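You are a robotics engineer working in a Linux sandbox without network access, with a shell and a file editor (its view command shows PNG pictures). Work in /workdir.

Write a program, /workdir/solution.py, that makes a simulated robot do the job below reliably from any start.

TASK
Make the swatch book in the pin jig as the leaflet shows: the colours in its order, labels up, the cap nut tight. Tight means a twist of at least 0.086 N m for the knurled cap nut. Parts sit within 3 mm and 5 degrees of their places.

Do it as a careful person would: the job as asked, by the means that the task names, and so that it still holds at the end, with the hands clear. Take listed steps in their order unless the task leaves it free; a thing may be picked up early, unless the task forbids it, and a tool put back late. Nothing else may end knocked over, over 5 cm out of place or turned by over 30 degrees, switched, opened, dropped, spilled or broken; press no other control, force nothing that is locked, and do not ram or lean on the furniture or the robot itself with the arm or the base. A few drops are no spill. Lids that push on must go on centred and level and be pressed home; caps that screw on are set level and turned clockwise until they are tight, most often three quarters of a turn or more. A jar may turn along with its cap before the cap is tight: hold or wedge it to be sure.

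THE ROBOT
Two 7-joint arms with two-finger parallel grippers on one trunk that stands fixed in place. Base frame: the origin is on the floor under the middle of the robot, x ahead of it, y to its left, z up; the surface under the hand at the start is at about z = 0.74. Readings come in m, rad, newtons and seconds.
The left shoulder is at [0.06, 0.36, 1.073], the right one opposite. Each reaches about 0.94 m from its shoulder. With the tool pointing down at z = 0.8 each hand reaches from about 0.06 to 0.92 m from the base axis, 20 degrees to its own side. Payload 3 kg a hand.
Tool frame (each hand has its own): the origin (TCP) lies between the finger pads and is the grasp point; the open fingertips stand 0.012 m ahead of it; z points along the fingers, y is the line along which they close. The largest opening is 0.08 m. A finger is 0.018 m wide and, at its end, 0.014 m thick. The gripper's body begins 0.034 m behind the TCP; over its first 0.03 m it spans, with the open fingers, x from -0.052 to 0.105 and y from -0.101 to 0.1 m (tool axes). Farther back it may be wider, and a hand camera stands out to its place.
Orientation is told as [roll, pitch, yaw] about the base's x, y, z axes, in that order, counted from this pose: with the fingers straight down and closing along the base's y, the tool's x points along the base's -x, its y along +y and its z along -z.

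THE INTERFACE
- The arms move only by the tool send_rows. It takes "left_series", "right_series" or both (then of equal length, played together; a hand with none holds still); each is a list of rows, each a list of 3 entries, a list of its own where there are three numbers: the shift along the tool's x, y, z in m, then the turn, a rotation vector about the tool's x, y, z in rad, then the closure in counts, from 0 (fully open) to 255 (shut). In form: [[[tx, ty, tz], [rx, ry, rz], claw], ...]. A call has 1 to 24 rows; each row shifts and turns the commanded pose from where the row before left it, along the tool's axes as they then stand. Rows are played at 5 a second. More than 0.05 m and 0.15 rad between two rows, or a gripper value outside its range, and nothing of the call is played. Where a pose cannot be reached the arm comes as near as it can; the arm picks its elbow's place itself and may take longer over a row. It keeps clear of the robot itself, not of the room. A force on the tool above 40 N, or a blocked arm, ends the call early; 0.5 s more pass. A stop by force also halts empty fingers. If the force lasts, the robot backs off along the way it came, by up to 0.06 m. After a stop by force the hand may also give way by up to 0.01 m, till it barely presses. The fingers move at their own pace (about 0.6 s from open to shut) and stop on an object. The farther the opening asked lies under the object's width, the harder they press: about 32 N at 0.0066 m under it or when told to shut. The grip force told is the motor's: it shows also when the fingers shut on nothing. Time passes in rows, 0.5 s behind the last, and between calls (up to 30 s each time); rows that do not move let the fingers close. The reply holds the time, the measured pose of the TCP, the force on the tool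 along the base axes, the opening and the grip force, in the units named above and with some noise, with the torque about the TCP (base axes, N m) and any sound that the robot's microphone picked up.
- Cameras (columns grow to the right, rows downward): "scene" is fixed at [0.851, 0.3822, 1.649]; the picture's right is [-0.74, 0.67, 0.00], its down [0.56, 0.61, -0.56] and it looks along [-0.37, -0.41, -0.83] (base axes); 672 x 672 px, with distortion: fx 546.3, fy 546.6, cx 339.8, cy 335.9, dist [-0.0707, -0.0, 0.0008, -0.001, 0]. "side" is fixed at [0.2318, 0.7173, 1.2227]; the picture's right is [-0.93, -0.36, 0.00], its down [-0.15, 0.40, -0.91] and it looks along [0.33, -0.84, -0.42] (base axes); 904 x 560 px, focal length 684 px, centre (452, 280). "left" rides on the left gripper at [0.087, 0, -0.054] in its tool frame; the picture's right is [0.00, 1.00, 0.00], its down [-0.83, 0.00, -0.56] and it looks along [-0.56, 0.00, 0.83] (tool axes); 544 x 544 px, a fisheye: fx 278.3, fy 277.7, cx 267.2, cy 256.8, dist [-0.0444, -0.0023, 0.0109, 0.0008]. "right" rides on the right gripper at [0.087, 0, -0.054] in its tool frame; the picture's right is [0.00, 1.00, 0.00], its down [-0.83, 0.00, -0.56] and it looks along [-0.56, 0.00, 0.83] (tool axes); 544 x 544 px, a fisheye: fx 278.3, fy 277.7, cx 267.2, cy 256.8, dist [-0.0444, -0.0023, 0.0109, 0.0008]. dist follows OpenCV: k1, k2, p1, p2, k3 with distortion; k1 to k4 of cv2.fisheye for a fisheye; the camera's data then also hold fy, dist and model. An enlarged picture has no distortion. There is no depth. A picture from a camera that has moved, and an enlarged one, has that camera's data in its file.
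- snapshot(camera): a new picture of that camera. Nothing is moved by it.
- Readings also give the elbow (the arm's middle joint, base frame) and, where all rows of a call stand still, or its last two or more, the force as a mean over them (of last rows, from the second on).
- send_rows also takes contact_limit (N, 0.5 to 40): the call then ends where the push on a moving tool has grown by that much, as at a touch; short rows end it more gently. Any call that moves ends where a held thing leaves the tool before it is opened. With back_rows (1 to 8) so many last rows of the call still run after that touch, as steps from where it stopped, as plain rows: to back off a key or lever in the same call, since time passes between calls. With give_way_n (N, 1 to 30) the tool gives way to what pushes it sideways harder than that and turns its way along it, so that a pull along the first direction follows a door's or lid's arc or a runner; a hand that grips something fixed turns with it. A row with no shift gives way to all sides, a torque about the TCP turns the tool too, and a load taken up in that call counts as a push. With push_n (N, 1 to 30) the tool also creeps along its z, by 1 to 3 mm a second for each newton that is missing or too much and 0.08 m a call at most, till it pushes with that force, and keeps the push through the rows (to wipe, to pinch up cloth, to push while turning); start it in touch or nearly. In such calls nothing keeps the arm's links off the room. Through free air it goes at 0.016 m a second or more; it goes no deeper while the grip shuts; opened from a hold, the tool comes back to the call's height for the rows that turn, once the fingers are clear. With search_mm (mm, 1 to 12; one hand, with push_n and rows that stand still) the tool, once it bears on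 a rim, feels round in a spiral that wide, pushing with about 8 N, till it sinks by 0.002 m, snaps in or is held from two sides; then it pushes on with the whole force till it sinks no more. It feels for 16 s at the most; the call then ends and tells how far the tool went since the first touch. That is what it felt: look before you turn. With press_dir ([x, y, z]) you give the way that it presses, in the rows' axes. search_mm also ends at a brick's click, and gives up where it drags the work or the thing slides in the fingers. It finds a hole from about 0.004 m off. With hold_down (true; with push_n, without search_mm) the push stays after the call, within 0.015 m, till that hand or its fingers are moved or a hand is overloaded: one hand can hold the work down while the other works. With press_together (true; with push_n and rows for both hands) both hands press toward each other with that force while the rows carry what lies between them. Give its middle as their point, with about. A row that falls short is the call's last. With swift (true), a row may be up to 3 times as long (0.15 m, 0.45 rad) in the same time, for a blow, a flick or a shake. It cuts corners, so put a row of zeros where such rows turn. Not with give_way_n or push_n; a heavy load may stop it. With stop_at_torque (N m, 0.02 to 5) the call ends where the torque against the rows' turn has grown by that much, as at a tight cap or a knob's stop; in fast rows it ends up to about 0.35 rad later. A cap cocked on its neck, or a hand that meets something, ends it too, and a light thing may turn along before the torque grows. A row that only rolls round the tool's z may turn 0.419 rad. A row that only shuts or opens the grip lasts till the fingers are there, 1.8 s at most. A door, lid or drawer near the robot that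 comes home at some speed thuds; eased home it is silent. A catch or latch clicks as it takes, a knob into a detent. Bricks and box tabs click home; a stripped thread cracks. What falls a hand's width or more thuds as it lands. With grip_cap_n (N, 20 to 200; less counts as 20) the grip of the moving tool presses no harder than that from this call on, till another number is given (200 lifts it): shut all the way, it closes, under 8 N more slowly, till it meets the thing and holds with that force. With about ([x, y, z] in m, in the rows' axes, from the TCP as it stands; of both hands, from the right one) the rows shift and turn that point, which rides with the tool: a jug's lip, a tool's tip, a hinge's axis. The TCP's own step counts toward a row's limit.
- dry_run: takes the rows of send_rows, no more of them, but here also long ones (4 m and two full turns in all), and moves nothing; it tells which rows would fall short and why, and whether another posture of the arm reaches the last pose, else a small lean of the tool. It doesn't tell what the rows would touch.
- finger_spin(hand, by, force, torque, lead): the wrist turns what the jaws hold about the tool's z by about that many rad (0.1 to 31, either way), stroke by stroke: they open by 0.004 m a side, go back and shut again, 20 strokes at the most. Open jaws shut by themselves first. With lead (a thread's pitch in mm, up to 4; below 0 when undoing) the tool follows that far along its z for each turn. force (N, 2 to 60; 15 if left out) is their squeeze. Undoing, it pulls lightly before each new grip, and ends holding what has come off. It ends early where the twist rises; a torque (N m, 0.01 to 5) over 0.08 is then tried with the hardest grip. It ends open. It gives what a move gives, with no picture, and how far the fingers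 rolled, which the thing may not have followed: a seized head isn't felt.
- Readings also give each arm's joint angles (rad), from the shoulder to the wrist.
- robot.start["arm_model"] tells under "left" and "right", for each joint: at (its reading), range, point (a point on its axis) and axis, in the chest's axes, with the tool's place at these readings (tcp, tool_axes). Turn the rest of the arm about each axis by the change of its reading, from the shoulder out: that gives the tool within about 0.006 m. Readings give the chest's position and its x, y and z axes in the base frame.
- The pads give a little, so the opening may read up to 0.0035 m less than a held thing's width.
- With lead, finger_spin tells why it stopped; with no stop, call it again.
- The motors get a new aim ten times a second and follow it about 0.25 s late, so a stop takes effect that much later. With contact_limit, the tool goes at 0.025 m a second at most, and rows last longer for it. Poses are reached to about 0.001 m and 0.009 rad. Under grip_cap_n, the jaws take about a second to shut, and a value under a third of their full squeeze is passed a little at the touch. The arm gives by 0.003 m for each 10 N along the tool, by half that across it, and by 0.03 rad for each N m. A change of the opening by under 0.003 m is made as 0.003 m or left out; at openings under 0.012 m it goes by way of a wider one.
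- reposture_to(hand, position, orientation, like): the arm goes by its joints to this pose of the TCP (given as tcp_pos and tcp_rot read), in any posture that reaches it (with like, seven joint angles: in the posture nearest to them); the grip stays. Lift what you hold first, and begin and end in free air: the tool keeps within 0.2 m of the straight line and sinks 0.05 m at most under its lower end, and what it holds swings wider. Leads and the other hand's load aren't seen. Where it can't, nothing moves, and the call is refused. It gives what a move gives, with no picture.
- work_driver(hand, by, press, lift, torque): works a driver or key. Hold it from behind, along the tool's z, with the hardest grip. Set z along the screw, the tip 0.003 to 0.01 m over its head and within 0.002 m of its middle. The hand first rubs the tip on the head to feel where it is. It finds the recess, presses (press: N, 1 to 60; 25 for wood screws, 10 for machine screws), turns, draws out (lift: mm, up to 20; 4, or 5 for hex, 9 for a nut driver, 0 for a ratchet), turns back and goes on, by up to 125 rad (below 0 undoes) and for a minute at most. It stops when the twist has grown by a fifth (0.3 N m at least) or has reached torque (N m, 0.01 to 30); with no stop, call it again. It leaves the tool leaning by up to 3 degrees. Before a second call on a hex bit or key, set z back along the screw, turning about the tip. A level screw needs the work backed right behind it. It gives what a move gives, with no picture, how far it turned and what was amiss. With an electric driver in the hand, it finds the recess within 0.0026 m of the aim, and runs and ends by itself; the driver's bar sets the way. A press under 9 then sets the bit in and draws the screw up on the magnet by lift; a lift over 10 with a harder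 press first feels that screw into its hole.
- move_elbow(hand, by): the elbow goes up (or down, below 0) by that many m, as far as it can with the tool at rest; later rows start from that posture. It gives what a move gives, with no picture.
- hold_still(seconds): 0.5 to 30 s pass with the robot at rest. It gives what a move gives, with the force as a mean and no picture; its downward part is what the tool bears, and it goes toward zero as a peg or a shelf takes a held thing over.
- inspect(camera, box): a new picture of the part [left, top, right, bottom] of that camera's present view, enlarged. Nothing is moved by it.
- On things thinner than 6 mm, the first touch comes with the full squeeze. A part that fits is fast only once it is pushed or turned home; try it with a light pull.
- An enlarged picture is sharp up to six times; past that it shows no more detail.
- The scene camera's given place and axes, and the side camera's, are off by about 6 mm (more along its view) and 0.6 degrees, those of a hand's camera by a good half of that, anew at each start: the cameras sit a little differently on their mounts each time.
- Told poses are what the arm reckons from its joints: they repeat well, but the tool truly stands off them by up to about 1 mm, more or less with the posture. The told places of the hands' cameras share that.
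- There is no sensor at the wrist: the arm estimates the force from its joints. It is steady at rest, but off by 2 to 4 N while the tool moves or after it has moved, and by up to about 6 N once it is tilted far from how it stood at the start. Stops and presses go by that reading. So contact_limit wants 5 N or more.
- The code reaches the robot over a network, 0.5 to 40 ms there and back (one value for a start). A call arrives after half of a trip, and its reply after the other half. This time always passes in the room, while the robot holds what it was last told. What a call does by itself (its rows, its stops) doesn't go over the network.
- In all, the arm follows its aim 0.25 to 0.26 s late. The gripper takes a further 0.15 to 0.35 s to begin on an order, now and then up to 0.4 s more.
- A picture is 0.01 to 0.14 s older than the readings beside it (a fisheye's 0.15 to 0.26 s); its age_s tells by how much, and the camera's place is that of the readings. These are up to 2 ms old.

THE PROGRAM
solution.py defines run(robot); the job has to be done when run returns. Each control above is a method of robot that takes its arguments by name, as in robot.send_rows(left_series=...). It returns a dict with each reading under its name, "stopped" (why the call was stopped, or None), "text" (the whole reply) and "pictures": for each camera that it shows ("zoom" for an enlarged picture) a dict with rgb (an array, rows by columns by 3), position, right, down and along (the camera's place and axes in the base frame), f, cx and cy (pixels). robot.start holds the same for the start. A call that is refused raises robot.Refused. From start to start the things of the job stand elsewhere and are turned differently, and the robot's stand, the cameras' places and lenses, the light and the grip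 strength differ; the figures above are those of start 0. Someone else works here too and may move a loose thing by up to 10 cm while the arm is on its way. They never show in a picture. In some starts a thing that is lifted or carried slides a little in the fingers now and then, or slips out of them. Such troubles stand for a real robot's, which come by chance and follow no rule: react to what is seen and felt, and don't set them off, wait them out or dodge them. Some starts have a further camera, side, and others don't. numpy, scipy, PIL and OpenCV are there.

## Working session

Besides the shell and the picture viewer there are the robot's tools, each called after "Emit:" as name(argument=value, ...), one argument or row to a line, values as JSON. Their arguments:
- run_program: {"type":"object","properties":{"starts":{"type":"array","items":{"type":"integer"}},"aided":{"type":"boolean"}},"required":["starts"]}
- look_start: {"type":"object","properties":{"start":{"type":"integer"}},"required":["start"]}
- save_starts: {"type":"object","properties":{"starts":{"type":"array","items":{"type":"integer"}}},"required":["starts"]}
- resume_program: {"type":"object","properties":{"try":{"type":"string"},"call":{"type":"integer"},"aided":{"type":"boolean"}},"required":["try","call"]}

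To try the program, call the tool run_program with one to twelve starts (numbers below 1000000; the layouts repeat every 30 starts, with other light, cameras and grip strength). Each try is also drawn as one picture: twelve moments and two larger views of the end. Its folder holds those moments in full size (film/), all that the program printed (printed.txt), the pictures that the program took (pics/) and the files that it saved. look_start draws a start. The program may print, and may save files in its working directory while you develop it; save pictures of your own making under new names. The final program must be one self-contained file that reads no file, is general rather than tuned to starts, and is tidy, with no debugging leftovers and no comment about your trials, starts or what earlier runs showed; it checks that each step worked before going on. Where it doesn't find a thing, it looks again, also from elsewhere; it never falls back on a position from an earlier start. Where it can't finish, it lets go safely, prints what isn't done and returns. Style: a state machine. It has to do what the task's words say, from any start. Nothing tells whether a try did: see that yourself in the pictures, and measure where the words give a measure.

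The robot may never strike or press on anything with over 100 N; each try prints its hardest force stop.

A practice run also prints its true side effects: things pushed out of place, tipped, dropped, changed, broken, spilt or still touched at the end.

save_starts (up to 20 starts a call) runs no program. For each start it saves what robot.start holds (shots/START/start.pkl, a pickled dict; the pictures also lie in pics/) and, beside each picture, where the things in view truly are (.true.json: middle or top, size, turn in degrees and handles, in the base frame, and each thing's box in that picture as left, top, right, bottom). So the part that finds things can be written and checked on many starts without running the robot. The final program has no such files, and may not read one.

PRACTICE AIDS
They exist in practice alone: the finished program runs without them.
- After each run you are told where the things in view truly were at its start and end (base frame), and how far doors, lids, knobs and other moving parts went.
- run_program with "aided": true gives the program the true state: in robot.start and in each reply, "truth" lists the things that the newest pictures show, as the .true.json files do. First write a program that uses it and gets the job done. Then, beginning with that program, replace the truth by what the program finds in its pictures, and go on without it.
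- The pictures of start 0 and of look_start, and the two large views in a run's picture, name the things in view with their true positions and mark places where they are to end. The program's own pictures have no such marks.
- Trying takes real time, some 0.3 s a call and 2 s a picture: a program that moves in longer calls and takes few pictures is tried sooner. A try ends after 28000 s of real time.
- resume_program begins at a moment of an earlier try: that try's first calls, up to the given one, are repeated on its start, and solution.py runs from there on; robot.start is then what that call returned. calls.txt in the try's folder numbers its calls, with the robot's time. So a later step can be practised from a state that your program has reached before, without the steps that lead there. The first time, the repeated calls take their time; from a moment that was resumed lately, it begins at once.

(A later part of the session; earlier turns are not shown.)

```bash
cd /workdir && wc -l src/*.py && cat src/a_head.py src/d_arms.py src/e_room.py
```

```text
  131 src/a_head.py
  226 src/b_view.py
  182 src/c_find.py
  123 src/d_arms.py
   41 src/e_room.py
  419 src/f_job.py
 1122 total
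"""Binds a swatch book: back cover into the pin jig, boards onto its post, cap nut tight.

Lengths are in m, angles in rad, poses are 4 x 4 matrices in the base frame.  A board's frame
lies in the middle of its upper face with x toward its hole (or post); the jig's frame lies in
the middle of its plate's upper face with x toward the post's end.
"""
import itertools
from dataclasses import dataclass

import cv2
import numpy as np
from scipy.optimize import linear_sum_assignment
from scipy.spatial.transform import Rotation

HANDS = ("left", "right")
SIDE = {"left": 1, "right": -1}
BENCH_Z = 0.74
RACK_HEIGHT = 0.014
BOARD_LENGTH, BOARD_WIDTH, BOARD_THICKNESS = 0.125, 0.052, 0.0024
HOLE_X, POST_HEIGHT, POST_RADIUS = 0.0485, 0.037, 0.003
PLATE_LENGTH, PLATE_WIDTH, PLATE_THICKNESS = 0.163, 0.095, 0.008
BED_HEIGHT = 0.010
TALL_PIN_X, PIN_Y, TALL_PIN_HEIGHT = -0.0465, 0.0307, 0.049
NUT_RADIUS, NUT_HEIGHT = 0.009, 0.011
LEAFLET_HEIGHT, LEAFLET_WIDTH, LEAFLET_SLOPE = 0.297, 0.42, np.radians(60)

THREAD_PITCH, TIGHTENING_TORQUE = 0.001, 0.15
GRIP_X, LOOK_HEIGHT = 0.019, 0.07
LEANS = (0.0, -0.07, -0.14, -0.22)
LOOKOUTS = np.array([(-0.05, -0.27), (-0.05, 0.25), (-0.05, 0.0), (0.06, -0.22), (0.06, 0.18),
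                     (-0.13, -0.15), (-0.13, 0.15)])
MOST_SETBACKS = 2

# Colours as (log brightness against the bench, log red/green, log green/blue).
WOOD = np.array([0.0, 0.18, 0.27])
PLATE_BLUE = np.array([0.0, -0.16, -0.12])
PAPER = np.array([0.50, 0.01, 0.03])
BRASS = np.array([-0.25, 0.24, 0.85])
BLACK = np.array([-0.45, 0.0, -0.01])
SWATCHES = {
    "grey": np.array([0.27, -0.01, -0.01]),
    "brown": np.array([-0.36, 0.30, 0.25]),
    "pink": np.array([0.32, 0.43, -0.16]),
    "purple": np.array([0.0, 0.39, -0.62]),
    "blue": np.array([0.0, -0.33, -0.51]),
    "teal": np.array([0.04, -0.87, -0.01]),
    "green": np.array([-0.26, -0.64, 0.72]),
    "yellow": np.array([0.30, 0.13, 1.18]),
    "orange": np.array([0.17, 0.55, 0.65]),
    "red": np.array([-0.21, 1.0, 0.03]),
    "white": np.array([0.73, 0.01, 0.05]),
}
BACK, TITLE, NUT = "back cover", "title cover", "cap nut"
COLOURS = {**SWATCHES, BACK: BLACK, TITLE: BLACK}


# ---------------------------------------------------------------- geometry

def pose_at(position=(0.0, 0.0, 0.0), yaw=0.0, pitch=0.0, roll=0.0):
    pose = np.eye(4)
    pose[:3, :3] = Rotation.from_euler("xyz", [roll, pitch, yaw]).as_matrix()
    pose[:3, 3] = position
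    return pose


def nudge(step):
    """The pose made of a shift and a rotation vector."""
    pose = np.eye(4)
    pose[:3, :3] = cv2.Rodrigues(np.array(step[3:], float))[0]
    pose[:3, 3] = step[:3]
    return pose


def shifted(pose, shift):
    moved = pose.copy()
    moved[:3, 3] += shift
    return moved


def raised(pose, height):
    return shifted(pose, (0.0, 0.0, height))


def at_height(pose, z):
    return raised(pose, z - pose[2, 3])


def inverse(pose):
    return np.linalg.inv(pose)


def transform(pose, points):
    return np.asarray(points, float) @ pose[:3, :3].T + pose[:3, 3]


def yaw_of(pose):
    return float(np.arctan2(pose[1, 0] - pose[0, 1], pose[0, 0] + pose[1, 1]))


def tilt_of(pose):
    return float(np.arccos(np.clip(pose[2, 2], -1.0, 1.0)))


def levelled(pose):
    return pose_at(pose[:3, 3], yaw_of(pose))


def turn_between(first, second):
    return Rotation.from_matrix(first[:3, :3].T @ second[:3, :3]).as_rotvec()


def distance(first, second):
    return float(np.linalg.norm(first[:3, 3] - second[:3, 3]))


def grid(xs, ys, z=0.0):
    x, y = np.meshgrid(xs, ys, indexing="ij")
    return np.stack([x, y, np.full_like(x, z)], axis=-1)


def minimise(residuals, start, spreads, scale, rounds=4):
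    """Robust Gauss-Newton fit; `spreads` tell how far each unknown is expected to stray from 0."""
    x = np.array(start, float)
    prior = np.diag(1.0 / np.square(spreads))
    for _ in range(rounds):
        misses = residuals(x)
        slopes = np.stack([(residuals(x + 1e-5 * e) - misses) / 1e-5 for e in np.eye(len(x))], 1)
        weighted = slopes.T / (1.0 + (misses / scale) ** 2) / scale ** 2
        x -= np.linalg.solve(weighted @ slopes + prior, weighted @ misses + prior @ x)
    return x


# ---------------------------------------------------------------- arms

class Setback(Exception):
    """A step did not work out, but may be tried again."""


class Arms:
    """Moves the hands.  A hand's pose is the identity with the fingers down, closing along y."""

    TO_TOOL = np.array([-1.0, 1.0, -1.0])
    FULL_OPENING = 0.08

    def __init__(self, robot):
        self.robot = robot
        self.reading = robot.start
        self.model = robot.start["arm_model"]
        self.chest = np.array(robot.start["chest position"])
        self.aim = {hand: self.pose(hand) for hand in HANDS}
        self.jaws = {hand: self.FULL_OPENING for hand in HANDS}
        self.mount = {hand: inverse(self.pose(hand)) @ camera_pose(robot.start["pictures"][hand])
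                      for hand in HANDS}
        self.balance = {hand: None for hand in HANDS}

    def pose(self, hand):
        return pose_at(self.reading[hand + "_tcp_pos"], *self.reading[hand + "_tcp_rot"][::-1])

    def opening(self, hand):
        return self.reading[hand + "_gripper_width"]

    def holds(self, hand, width):
        return (width - 0.0035 < self.opening(hand) < width + 0.002
                and self.reading[hand + "_grip_force"] > 3.0)

    def view(self, hand):
        picture = self.robot.snapshot(camera=hand)["pictures"][hand]
        return View(picture, self.pose(hand), self.opening(hand), self.mount[hand], self.balance[hand])

    def shoulder(self, hand):
        return self.chest + self.model[hand]["point"][0]

    def reach_to_spare(self, hand, pose):
        """How much farther from the shoulder the wrist could go than this pose needs."""
        arm = transform(pose, (0.0, 0.0, 0.207)) - self.shoulder(hand)
        along = arm @ pose[:3, 2]
        return 0.712 - np.hypot(along, np.sqrt(arm @ arm - along ** 2) - 0.088)

    def wrist_turn(self, hand, pose):
        """About how far this pose turns the last joint from the middle of its range."""
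        return (yaw_of(pose) - self._middle_yaw(hand, pose) + np.pi) % (2 * np.pi) - np.pi

    def _middle_yaw(self, hand, pose):
        arm = pose[:3, 3] - self.shoulder(hand)
        model = self.model[hand]
        return np.arctan2(arm[1], arm[0]) + np.sign(model["axis"][-1][2]) * np.mean(model["range"][-1])

    def _between(self, hand, start, end, stride):
        """Poses from start to end, turning the way round that the wrist allows."""
        yaws = [self._middle_yaw(hand, pose) + self.wrist_turn(hand, pose) for pose in (start, end)]
        leans = [pose_at(yaw=-yaw) @ pose for yaw, pose in zip(yaws, (start, end))]
        lean = turn_between(*leans)
        turn = abs(yaws[1] - yaws[0]) + np.linalg.norm(lean)
        count = int(np.ceil(max(distance(start, end) / stride, turn / 0.14) - 1e-6))
        for share in np.linspace(0.0, 1.0, count + 1)[1:]:
            pose = (pose_at(yaw=yaws[0] + share * (yaws[1] - yaws[0])) @ leans[0]
                    @ nudge([0, 0, 0, *(share * lean)]))
            pose[:3, 3] = start[:3, 3] + share * (end[:3, 3] - start[:3, 3])
            yield pose

    def _row(self, hand, start, end):
        shift = transform(inverse(start), end[:3, 3])
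        closure = round(255 * (1.0 - self.jaws[hand] / self.FULL_OPENING))
        return [(shift * self.TO_TOOL).tolist(), (turn_between(start, end) * self.TO_TOOL).tolist(), closure]

    def move(self, hand, *goals, stride=0.035, rest=2, **options):
        """Goes through the goals and rests there; tells whether the hand arrived."""
        poses = [self.aim[hand]]
        for goal in goals:
            poses += self._between(hand, poses[-1], goal, stride)
        poses += [poses[-1]] * rest
        for first in range(0, len(poses) - 1, 24):
            part = poses[first:first + 25]
            rows = [self._row(hand, start, end) for start, end in zip(part, part[1:])]
            self.reading = self.robot.send_rows(**{hand + "_series": rows}, **options)
            if not self._follow(hand, part[-1]):
                return False
        return True

    def _follow(self, hand, goal):
        """Keeps track of the commanded pose, which the rows count from."""
        pose = self.pose(hand)
        turn = turn_between(goal, pose)
        arrived = (not self.reading["stopped"] and distance(goal, pose) < 0.004
                   and np.linalg.norm(turn) < 0.04)
        drift = np.r_[transform(inverse(goal), pose[:3, 3]), turn]
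        self.aim[hand] = goal @ nudge(0.25 * drift) if arrived else pose
        return arrived

    def go(self, hand, *goals, **options):
        if self.move(hand, *goals, **options):
            return
        nearly = not self.reading["stopped"] and distance(self.pose(hand), goals[-1]) < 0.015
        if not (nearly and self.move(hand, goals[-1])):
            raise Setback(f"the {hand} hand did not get to where it was sent")

    def settle(self, hand, goal, tolerance=0.00035):
        """Works the hand toward the goal, for the joints stop a little short or beyond."""
        for _ in range(6):
            pose = self.pose(hand)
            miss = goal[:3, 3] - pose[:3, 3]
            if np.linalg.norm(miss[:2]) < tolerance:
                return
            self.move(hand, shifted(self.aim[hand], 0.6 * miss), rest=1)

    def set_jaws(self, hand, opening, **options):
        self.jaws[hand] = opening
        self.move(hand, rest=3, **options)

    def spin(self, hand, by, torque, pitch):
        """Turns what is between the fingers clockwise; tells how far, and whether it resisted."""
        self.reading = self.robot.finger_spin(hand=hand, by=by, force=15, torque=torque, lead=1000 * pitch)
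        self.aim[hand], self.jaws[hand] = self.pose(hand), self.opening(hand)
        return self.reading["fingers rolled"], "twist" in (self.reading["stopped"] or "")


# ---------------------------------------------------------------- the room

class Box:
    def __init__(self, pose, xs, ys, zs):
        self.pose = pose
        self.low, self.high = np.sort([xs, ys, zs]).T
        self.corners = transform(pose, list(itertools.product(xs, ys, zs)))

    def apart(self, points):
        """How far beyond one of the faces all these points lie."""
        local = (np.atleast_2d(points) - self.pose[:3, 3]) @ self.pose[:3, :3]
        return float(np.max([self.low - local.max(axis=0), local.min(axis=0) - self.high]))

    def gap(self, other):
        return max(self.apart(other.corners), other.apart(self.corners))


def clearance(pose, opening, obstacles):
    """The least gap between a hand and the obstacles; only the fingers may go among the racks."""
    body = [Box(pose, (-0.035, 0.052), (-0.101, 0.101), (0.034, 0.1)),
            Box(pose, (-0.11, 0.0), (-0.035, 0.035), (0.034, 0.1)),
            Box(pose, (-0.065, 0.065), (-0.065, 0.065), (0.1, 0.3))]
    fingers = [Box(pose, (-0.009, 0.009), (side * opening / 2, side * (opening / 2 + thickness)), zs)
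               for side in (-1, 1) for thickness, zs in ((0.014, (-0.012, 0.005)), (0.028, (0.005, 0.034)))]
    over_racks = min(box.corners[:, 2].min() for box in body) - (BENCH_Z + RACK_HEIGHT + BOARD_THICKNESS)
    return min(over_racks, *(box.gap(obstacle) for box in body + fingers for obstacle in obstacles))


def jig_boxes(jig, layers):
    """The jig's plate and tall pins, and as much of the book as there is."""
    def upright(x, y, length, width, height):
        return Box(jig, (x - length / 2, x + length / 2), (y - width / 2, y + width / 2), (-0.01, height))

    boxes = [upright(0.0, 0.0, PLATE_LENGTH, PLATE_WIDTH, 0.0),
             upright(0.0, 0.0, BOARD_LENGTH, BOARD_WIDTH, BED_HEIGHT + layers * BOARD_THICKNESS),
             *(upright(TALL_PIN_X, side * PIN_Y, 0.008, 0.008, TALL_PIN_HEIGHT) for side in (-1, 1))]
    if layers:
        boxes.append(upright(HOLE_X, 0.0, 0.006, 0.006, BED_HEIGHT + BOARD_THICKNESS + POST_HEIGHT))
    return boxes
```

```bash
cd /workdir && cat src/f_job.py
```

```text
# ---------------------------------------------------------------- the job

@dataclass
class Grip:
    """A hand, its pose in the part's frame, and how awkward that is."""
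    hand: str
    pose: np.ndarray
    cost: float


class Job:
    """The state machine: each state is a method that returns the next state."""

    def __init__(self, robot):
        self.robot = robot
        self.arms = Arms(robot)
        self.jigs = {}
        self.obstacles = {}
        self.todo = [BACK, *SWATCHES, TITLE, NUT]
        self.layers = 0
        self.sighted = {}
        self.hand = "right"
        self.parked = set()
        self.grip = None
        self.held = None
        self.origin = None
        self.setbacks = 0
        self.looks = 0

    def run(self):
        state = self.locate_jig
        while state is not None:
            try:
                state = state()
            except (Setback, self.robot.Refused) as trouble:
                print(f"{self.part}: {trouble}")
                self.setbacks += 1
                state = self.recover if self.setbacks <= MOST_SETBACKS else self.give_up

    # ------------------------------------------------------------ what is known

    @property
    def part(self):
        return self.todo[0]

    @property
    def width(self):
        """How wide the part is where it is gripped."""
        return {BACK: 2 * POST_RADIUS, NUT: 2 * NUT_RADIUS}.get(self.part, BOARD_WIDTH)

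    @property
    def opening(self):
        return self.width + 0.014

    @property
    def jig(self):
        """The jig as the working hand reckons it."""
        return self.jigs[self.hand]

    @property
    def seat(self):
        """Where the part is to be let go."""
        if self.part == NUT:
            return self.jig @ pose_at((HOLE_X, 0.0, BED_HEIGHT + BOARD_THICKNESS + POST_HEIGHT))
        return raised(self.jig, BED_HEIGHT + (self.layers + 1) * BOARD_THICKNESS)

    def is_seated(self, fit):
        ends = np.array([(-HOLE_X, 0.0, 0.0), (HOLE_X, 0.0, 0.0)])
        miss = np.abs(transform(inverse(self.seat) @ fit.pose, ends) - ends).max(axis=0)
        return fit.support > 0.55 and miss[:2].max() < 0.0028 and miss[2] < 0.005

    # ------------------------------------------------------------ planning

    def can_reach(self, hand, pose):
        across = SIDE[hand] * (self.jig[1, 3] - pose[1, 3])
        return (self.arms.reach_to_spare(hand, pose) > 0.012 and across < 0.1
                and abs(self.arms.wrist_turn(hand, pose)) < 2.6)

    def room_at(self, pose, opening):
        """The least clearance of a hand on its way down to this pose."""
        boxes = [*self.obstacles.values(), *jig_boxes(self.jig, self.layers)]
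        return min(clearance(raised(pose, up), opening, boxes) for up in (0.0, LOOK_HEIGHT))

    def grips(self, pose):
        """Ways to take the part: the nut from any side, the back cover by its post, a board by its edges."""
        if self.part == NUT:
            ways = [(pose_at((0.0, 0.0, 0.005 + 0.008 * abs(lean)), turn, lean) @ pose_at((0.0, 0.0, 0.0085)),
                     0.3 * abs(np.sin((turn - self.setbacks) / 2)) + 3.0 * abs(lean))
                    for turn in np.radians(np.arange(-180, 180, 15)) for lean in (0.0, -0.12, -0.24, 0.25, 0.5)]
        elif self.part == BACK:
            ways = [(pose_at((HOLE_X, 0.0, 0.03), turn, lean), 0.5 * abs(turn) + 3.0 * abs(lean))
                    for turn in np.radians(np.arange(-90, 91, 15)) for lean in LEANS]
        else:
            ways = [(pose_at((x, 0.0, z), pitch=lean), 15.0 * (GRIP_X - x) + 100.0 * z + 3.0 * abs(lean))
                    for x in (GRIP_X, 0.0, -GRIP_X) for z in (0.005, 0.007) for lean in (*LEANS, 0.1, 0.2)]
        side = np.clip((pose[1, 3] - self.jig[1, 3] - 0.03) / 0.1, -1.0, 1.0)
        return [Grip(hand, way, cost - 0.3 * side * SIDE[hand]) for hand in HANDS for way, cost in ways]

    def plan_grip(self, pose):
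        """The least awkward grip that has room and reaches both the part and its seat, or None."""
        best = None
        for grip in sorted(self.grips(pose), key=lambda grip: grip.cost):
            if best is not None and grip.cost >= best.cost:
                break
            take = pose @ grip.pose
            put = self.holding(self.seat, inverse(grip.pose))
            if all(self.can_reach(grip.hand, stop) for stop in (take, raised(take, LOOK_HEIGHT), put)):
                room = self.room_at(take, self.opening)
                grip.cost += 500.0 * max(0.0, 0.005 - room)
                if room > 0.0015 and (best is None or grip.cost < best.cost):
                    best = grip
        return best

    def holding(self, place, held):
        """The hand's pose that has the part at this place; the round nut may face any way."""
        if self.part == NUT:
            place = place @ pose_at(yaw=yaw_of(held))
        return place @ inverse(held)

    # ------------------------------------------------------------ moving and looking

    def route(self, hand, goal):
        """Waypoints up, over the free middle of the bench, where the hand turns, and down."""
        start = self.arms.aim[hand]
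        x, y, z = self.jigs[hand][:3, 3]
        if np.linalg.norm(turn_between(start, goal)) < 0.2 and np.linalg.norm((goal - start)[:2, 3]) < 0.03:
            if min(start[2, 3], goal[2, 3]) > z + 0.06:
                return [goal]
        ends = [at_height(pose, max(pose[2, 3], z + 0.095)) for pose in (start, goal)]
        inner = [pose.copy() for pose in ends]
        for pose in inner:
            pose[:2, 3] = np.clip(pose[:2, 3], (x - 0.3, y - 0.25), (x + 0.05, y + 0.25))
        return [ends[0], *inner, ends[1], goal]

    def park(self, hand):
        if hand not in self.parked:
            x, y, z = self.jigs[hand][:3, 3]
            goal = pose_at((min(x - 0.08, 0.45), y + SIDE[hand] * 0.31, z + 0.26))
            self.arms.go(hand, *self.route(hand, goal), stride=0.045, rest=0)
            self.parked.add(hand)

    def travel(self, hand, goal, **options):
        """Takes this hand to the goal, once the other is out of the way."""
        self.park("right" if hand == "left" else "left")
        self.parked.discard(hand)
        self.hand = hand
        self.arms.go(hand, *self.route(hand, goal), **options)

    def rise(self, height):
        self.arms.go(self.hand, raised(self.arms.aim[self.hand], height), stride=0.008, rest=0)

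    def leaning_to_reach(self, hand, pose):
        poses = [pose @ pose_at(pitch=lean) for lean in LEANS]
        return next((pose for pose in poses if self.can_reach(hand, pose)), poses[-1])

    def sight(self, view, parts, centre, extent):
        """Notes where those of the parts lie that show round the centre."""
        found = find_boards(view, [part for part in parts if part != NUT], centre, extent)
        if NUT in parts:
            screens = [*self.obstacles.values(), *jig_boxes(self.jig, self.layers)[1:]]
            for place in find_nuts(view, centre, extent, BENCH_Z + NUT_HEIGHT / 2):
                line = np.linspace(place, view.pose[:3, 3], 80)
                if all(box.apart(point) > 0.002 for box in screens for point in line):
                    found[NUT] = Fit(pose_at((*place[:2], BENCH_Z)), 1.0, BRASS)
                    break
        self.sighted.update(found)
        return found

    def survey(self, place):
        """Looks down on the bench from high over a place beside the jig."""
        hand = "left" if place[1] > 0 else "right"
        self.travel(hand, self.leaning_to_reach(hand, pose_at(self.jigs[hand][:3, 3] + (*place, 0.22))))
        view = self.arms.view(hand)
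        self.sight(view, self.todo[:-1] or self.todo, view.hand_pose[:2, 3], 0.28)
        return view

    def look_at_jig(self, hand):
        self.travel(hand, self.leaning_to_reach(hand, self.jigs[hand] @ pose_at((GRIP_X, 0.0, 0.095))))
        view = self.arms.view(hand)
        fit = fit_outline(view, PLATE, self.jig, PLATE_BLUE, (0.003, 0.003, 0.001, 0.001, 0.001, 0.02), (8, 4, 3))
        if fit.support > 0.6:
            self.jigs[hand] = at_height(levelled(fit.pose), self.jig[2, 3])
        return view

    def see_held(self):
        """Finds anew how the board lies in the hand; tells how far it has shifted."""
        if not self.arms.holds(self.hand, self.width):
            raise Setback("it slipped out of the fingers")
        view = self.arms.view(self.hand)
        fit = fit_held_board(view, self.held, self.sighted[self.part].colour)
        if fit is None:
            raise Setback("it does not show between the fingers")
        before, self.held = self.held, inverse(view.hand_pose) @ fit.pose
        return np.linalg.norm(transform(self.held, BOARD.points) - transform(before, BOARD.points), axis=1).max()

    def let_go(self):
        self.arms.set_jaws(self.hand, self.opening)
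        self.held = None
        self.rise(0.02)

    # ------------------------------------------------------------ states: getting to know the bench

    def locate_jig(self):
        for hand, shift in itertools.product(HANDS, ((0, 0, 0), (0.08, 0, 0.03), (-0.12, 0, 0.03))):
            self.arms.go(hand, shifted(self.arms.aim[hand], shift))
            fit = find_jig(self.arms.view(hand))
            if fit is not None:
                self.jigs = dict.fromkeys(HANDS, at_height(levelled(fit.pose), BENCH_Z + PLATE_THICKNESS))
                return self.calibrate_cameras
        raise Setback("the jig was not found")

    def calibrate_cameras(self):
        for hand in HANDS:
            side, views = SIDE[hand], []
            for yaw in (0.9 * side, -1.3 * side, 0.0):
                self.travel(hand, self.jigs[hand] @ pose_at((0.0, 0.0, 0.1 + 0.01 * self.setbacks), yaw, -0.1))
                views.append(self.arms.view(hand))
            result = calibrate(views, self.jig)
            if result is None:
                raise Setback(f"the {hand} camera's views of the jig do not agree")
            self.arms.mount[hand], self.jigs[hand] = result
            self.arms.balance[hand] = np.mean([view.balance for view in views], axis=0)
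            self.look_at_jig(hand)
            standing, end = bench_limits(self.survey((-0.05, 0.25 * side)), self.jig, side, self.sighted.values())
            outward = pose_at((*self.jig[:2, 3], BENCH_Z), np.pi / 2 * side)
            self.obstacles[hand, "things"] = Box(outward, (min(standing - 0.005, 1.0), 2.0), (-1.0, 1.0), (0.0, 1.0))
            self.obstacles[hand, "beyond"] = Box(outward, (end, 2.0), (-1.0, 1.0), (0.22, 1.0))
        return self.read_leaflet

    def read_leaflet(self):
        for x, y in ((0.05, -0.03), (0.02, 0.05), (0.08, -0.1)):
            self.travel("right", pose_at(self.jig[:3, 3] + (x, y, 0.34), pitch=-0.35))
            view = self.arms.view("right")
            leaflet = find_leaflet(view, self.jig)
            order = read_order(view, leaflet) if leaflet else None
            if order:
                self.obstacles["leaflet"] = Box(leaflet.pose, (-0.2, LEAFLET_HEIGHT / 2),
                                                (-LEAFLET_WIDTH / 2 - 0.005, LEAFLET_WIDTH / 2 + 0.005), (-0.3, 0.002))
                self.todo = [BACK, *order, TITLE, NUT]
                return self.next_part
        raise Setback("the leaflet could not be read")

    # ------------------------------------------------------------ states: fetching a part

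    def next_part(self):
        self.setbacks = self.looks = 0
        self.origin = None
        return self.approach if self.part in self.sighted else self.search

    def search(self):
        last = self.sighted.pop(self.part, None)
        near = LOOKOUTS[0] if last is None else last.pose[:2, 3] - self.jig[:2, 3]
        for place in sorted(LOOKOUTS, key=lambda place: np.linalg.norm(place - near)):
            self.survey(place)
            if self.part in self.sighted:
                return self.approach
        raise Setback("it was not found")

    def approach(self):
        """Looks at the part from close above, until it lies where the hand expects it."""
        self.looks += 1
        if self.looks > 6:
            raise Setback("it does not stay where it was seen")
        if self.part != NUT and self.is_seated(self.sighted[self.part]):
            return self.count_board
        before = self.sighted[self.part].pose
        self.grip = self.plan_grip(before)
        if self.grip is None:
            return self.slide
        self.arms.jaws[self.grip.hand] = self.opening
        self.travel(self.grip.hand, raised(before @ self.grip.pose, LOOK_HEIGHT))
        if not self.sight(self.arms.view(self.hand), [self.part], before[:2, 3], 0.18):
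            return self.search
        pose = self.sighted[self.part].pose
        unmoved = distance(before, pose) < 0.008 and np.linalg.norm(turn_between(before, pose)) < 0.1
        return self.pick if unmoved else self.approach

    def slide(self):
        """Draws a board that the hand has no room to grip toward the jig, with the fingertips on it."""
        pose = levelled(self.sighted[self.part].pose)
        hand = "left" if pose[1, 3] > self.jig[1, 3] else "right"
        side = SIDE[hand]
        steps = [-side * way * pose[:3, 1] for way in np.arange(0.0, 0.12, 0.008)]
        step = next((step for step in steps if self.plan_grip(shifted(pose, step))), None)
        if step is None or self.part in (BACK, NUT):
            raise Setback("there is no room to grip it")
        step = step - side * 0.016 * pose[:3, 1]
        self.arms.jaws[hand] = 0.05
        touch = pose_at((0.0, -0.008 * side, 0.012 + 0.003), np.pi / 2 * side)
        self.travel(hand, raised(pose @ touch, LOOK_HEIGHT))
        if not self.sight(self.arms.view(hand), [self.part], pose[:2, 3], 0.18):
            return self.search
        fit = self.sighted[self.part]
        if distance(pose, fit.pose) < 0.01:
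            self.arms.go(hand, levelled(fit.pose) @ touch, stride=0.015, rest=0)
            self.arms.move(hand, rest=6, push_n=7)
            self.arms.move(hand, shifted(self.arms.aim[hand], step), stride=0.005, push_n=7)
            self.rise(0.03)
            fit.pose = shifted(fit.pose, step)
        return self.approach

    def pick(self):
        hand, arms, pose = self.hand, self.arms, self.sighted[self.part].pose
        pose = pose if tilt_of(pose) > 0.03 else levelled(pose)
        goal = pose @ self.grip.pose
        arms.go(hand, raised(goal, 0.024 if self.part == BACK else 0.018), stride=0.02, rest=1)
        arms.move(hand, goal, stride=0.003, rest=1, contact_limit=7)
        if distance(arms.pose(hand), goal) > 0.006:
            raise Setback("the fingers met something on their way down")
        arms.set_jaws(hand, self.width - 0.006, grip_cap_n=30 if self.part in (BACK, NUT) else 20)
        if not arms.holds(hand, self.width):
            raise Setback("the fingers missed it")
        self.held = inverse(arms.pose(hand)) @ pose
        self.origin = pose if self.origin is None else self.origin
        self.rise(0.02)
        return self.place_nut if self.part == NUT else self.align

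    # ------------------------------------------------------------ states: laying a board in

    def over_plate(self, height):
        """The hand's pose that has the held board's underside this high over the jig's plate."""
        return self.holding(raised(self.jig, height + BOARD_THICKNESS), self.held)

    def align(self):
        self.travel(self.hand, self.over_plate(TALL_PIN_HEIGHT + 0.012), stride=0.03)
        self.see_held()
        return self.lower

    def lower(self):
        hand, arms = self.hand, self.arms
        over = self.over_plate(TALL_PIN_HEIGHT + 0.003)
        arms.go(hand, over, stride=0.005, rest=1)
        arms.settle(hand, over)
        arms.move(hand, raised(arms.aim[hand], -0.009), stride=0.002, contact_limit=8)
        if self.see_held() > 0.004 or arms.pose(hand)[2, 3] > over[2, 3] - 0.006:
            raise Setback("it caught on the post or a pin")
        arms.move(hand, self.holding(raised(self.seat, 0.0015), self.held), stride=0.003, rest=1, contact_limit=8)
        self.let_go()
        return self.check_board

    def check_board(self):
        view = self.look_at_jig(self.hand)
        self.sighted[self.part] = fit_outline(view, BOARD, self.seat, self.sighted[self.part].colour,
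                                              (0.003, 0.003, 0.003, 0.03, 0.03, 0.03), (10, 6, 4, 3))
        if not self.is_seated(self.sighted[self.part]):
            raise Setback("it does not lie flat in the jig")
        return self.count_board

    def count_board(self):
        self.sighted.pop(self.todo.pop(0))
        self.layers += 1
        return self.next_part

    # ------------------------------------------------------------ states: the cap nut

    def place_nut(self):
        hand, arms = self.hand, self.arms
        self.held[1, 3] = 0.0
        on_post = self.holding(self.seat, self.held)
        self.travel(hand, raised(on_post, 0.012))
        if not arms.holds(hand, self.width):
            raise Setback("it slipped out of the fingers")
        arms.view(hand)
        arms.go(hand, raised(on_post, 0.003), stride=0.004, rest=1)
        arms.settle(hand, raised(on_post, 0.003))
        arms.move(hand, raised(arms.aim[hand], -0.0075), stride=0.001, contact_limit=7)
        if tilt_of(self.held) > 0.03:
            self.let_go()
            arms.go(hand, raised(self.seat, 0.033))
            arms.view(hand)#DEV
            arms.go(hand, raised(self.seat, 0.0125), stride=0.005)
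        return self.tighten

    def tighten(self):
        """Turns the nut down until a fresh try at the full twist no longer moves it."""
        self.held = None
        for _ in range(5):
            rolled, resisted = self.arms.spin(self.hand, 25.0, TIGHTENING_TORQUE, THREAD_PITCH)
            if resisted and rolled < 0.3:
                return self.check_nut
        raise Setback("it does not get tight")

    def check_nut(self):
        self.rise(0.02)
        self.look_at_jig(self.hand)
        return self.clear_hands

    def clear_hands(self):
        for hand in HANDS:
            self.park(hand)
        print("The swatch book is done.")

    # ------------------------------------------------------------ states: setbacks

    def recover(self):
        self.looks = 0
        if "leaflet" not in self.obstacles:
            return self.locate_jig
        if self.held is not None and self.arms.holds(self.hand, self.width):
            return self.put_back
        self.let_go()
        return self.search

    def put_back(self):
        goal = self.origin @ inverse(self.held)
        self.travel(self.hand, raised(goal, 0.02))
        self.arms.move(self.hand, goal, stride=0.002, rest=1, contact_limit=7)
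        self.let_go()
        self.sighted[self.part].pose = self.origin
        return self.approach

    def give_up(self):
        print("Not done:", ", ".join(self.todo))


def run(robot):
    Job(robot).run()
```

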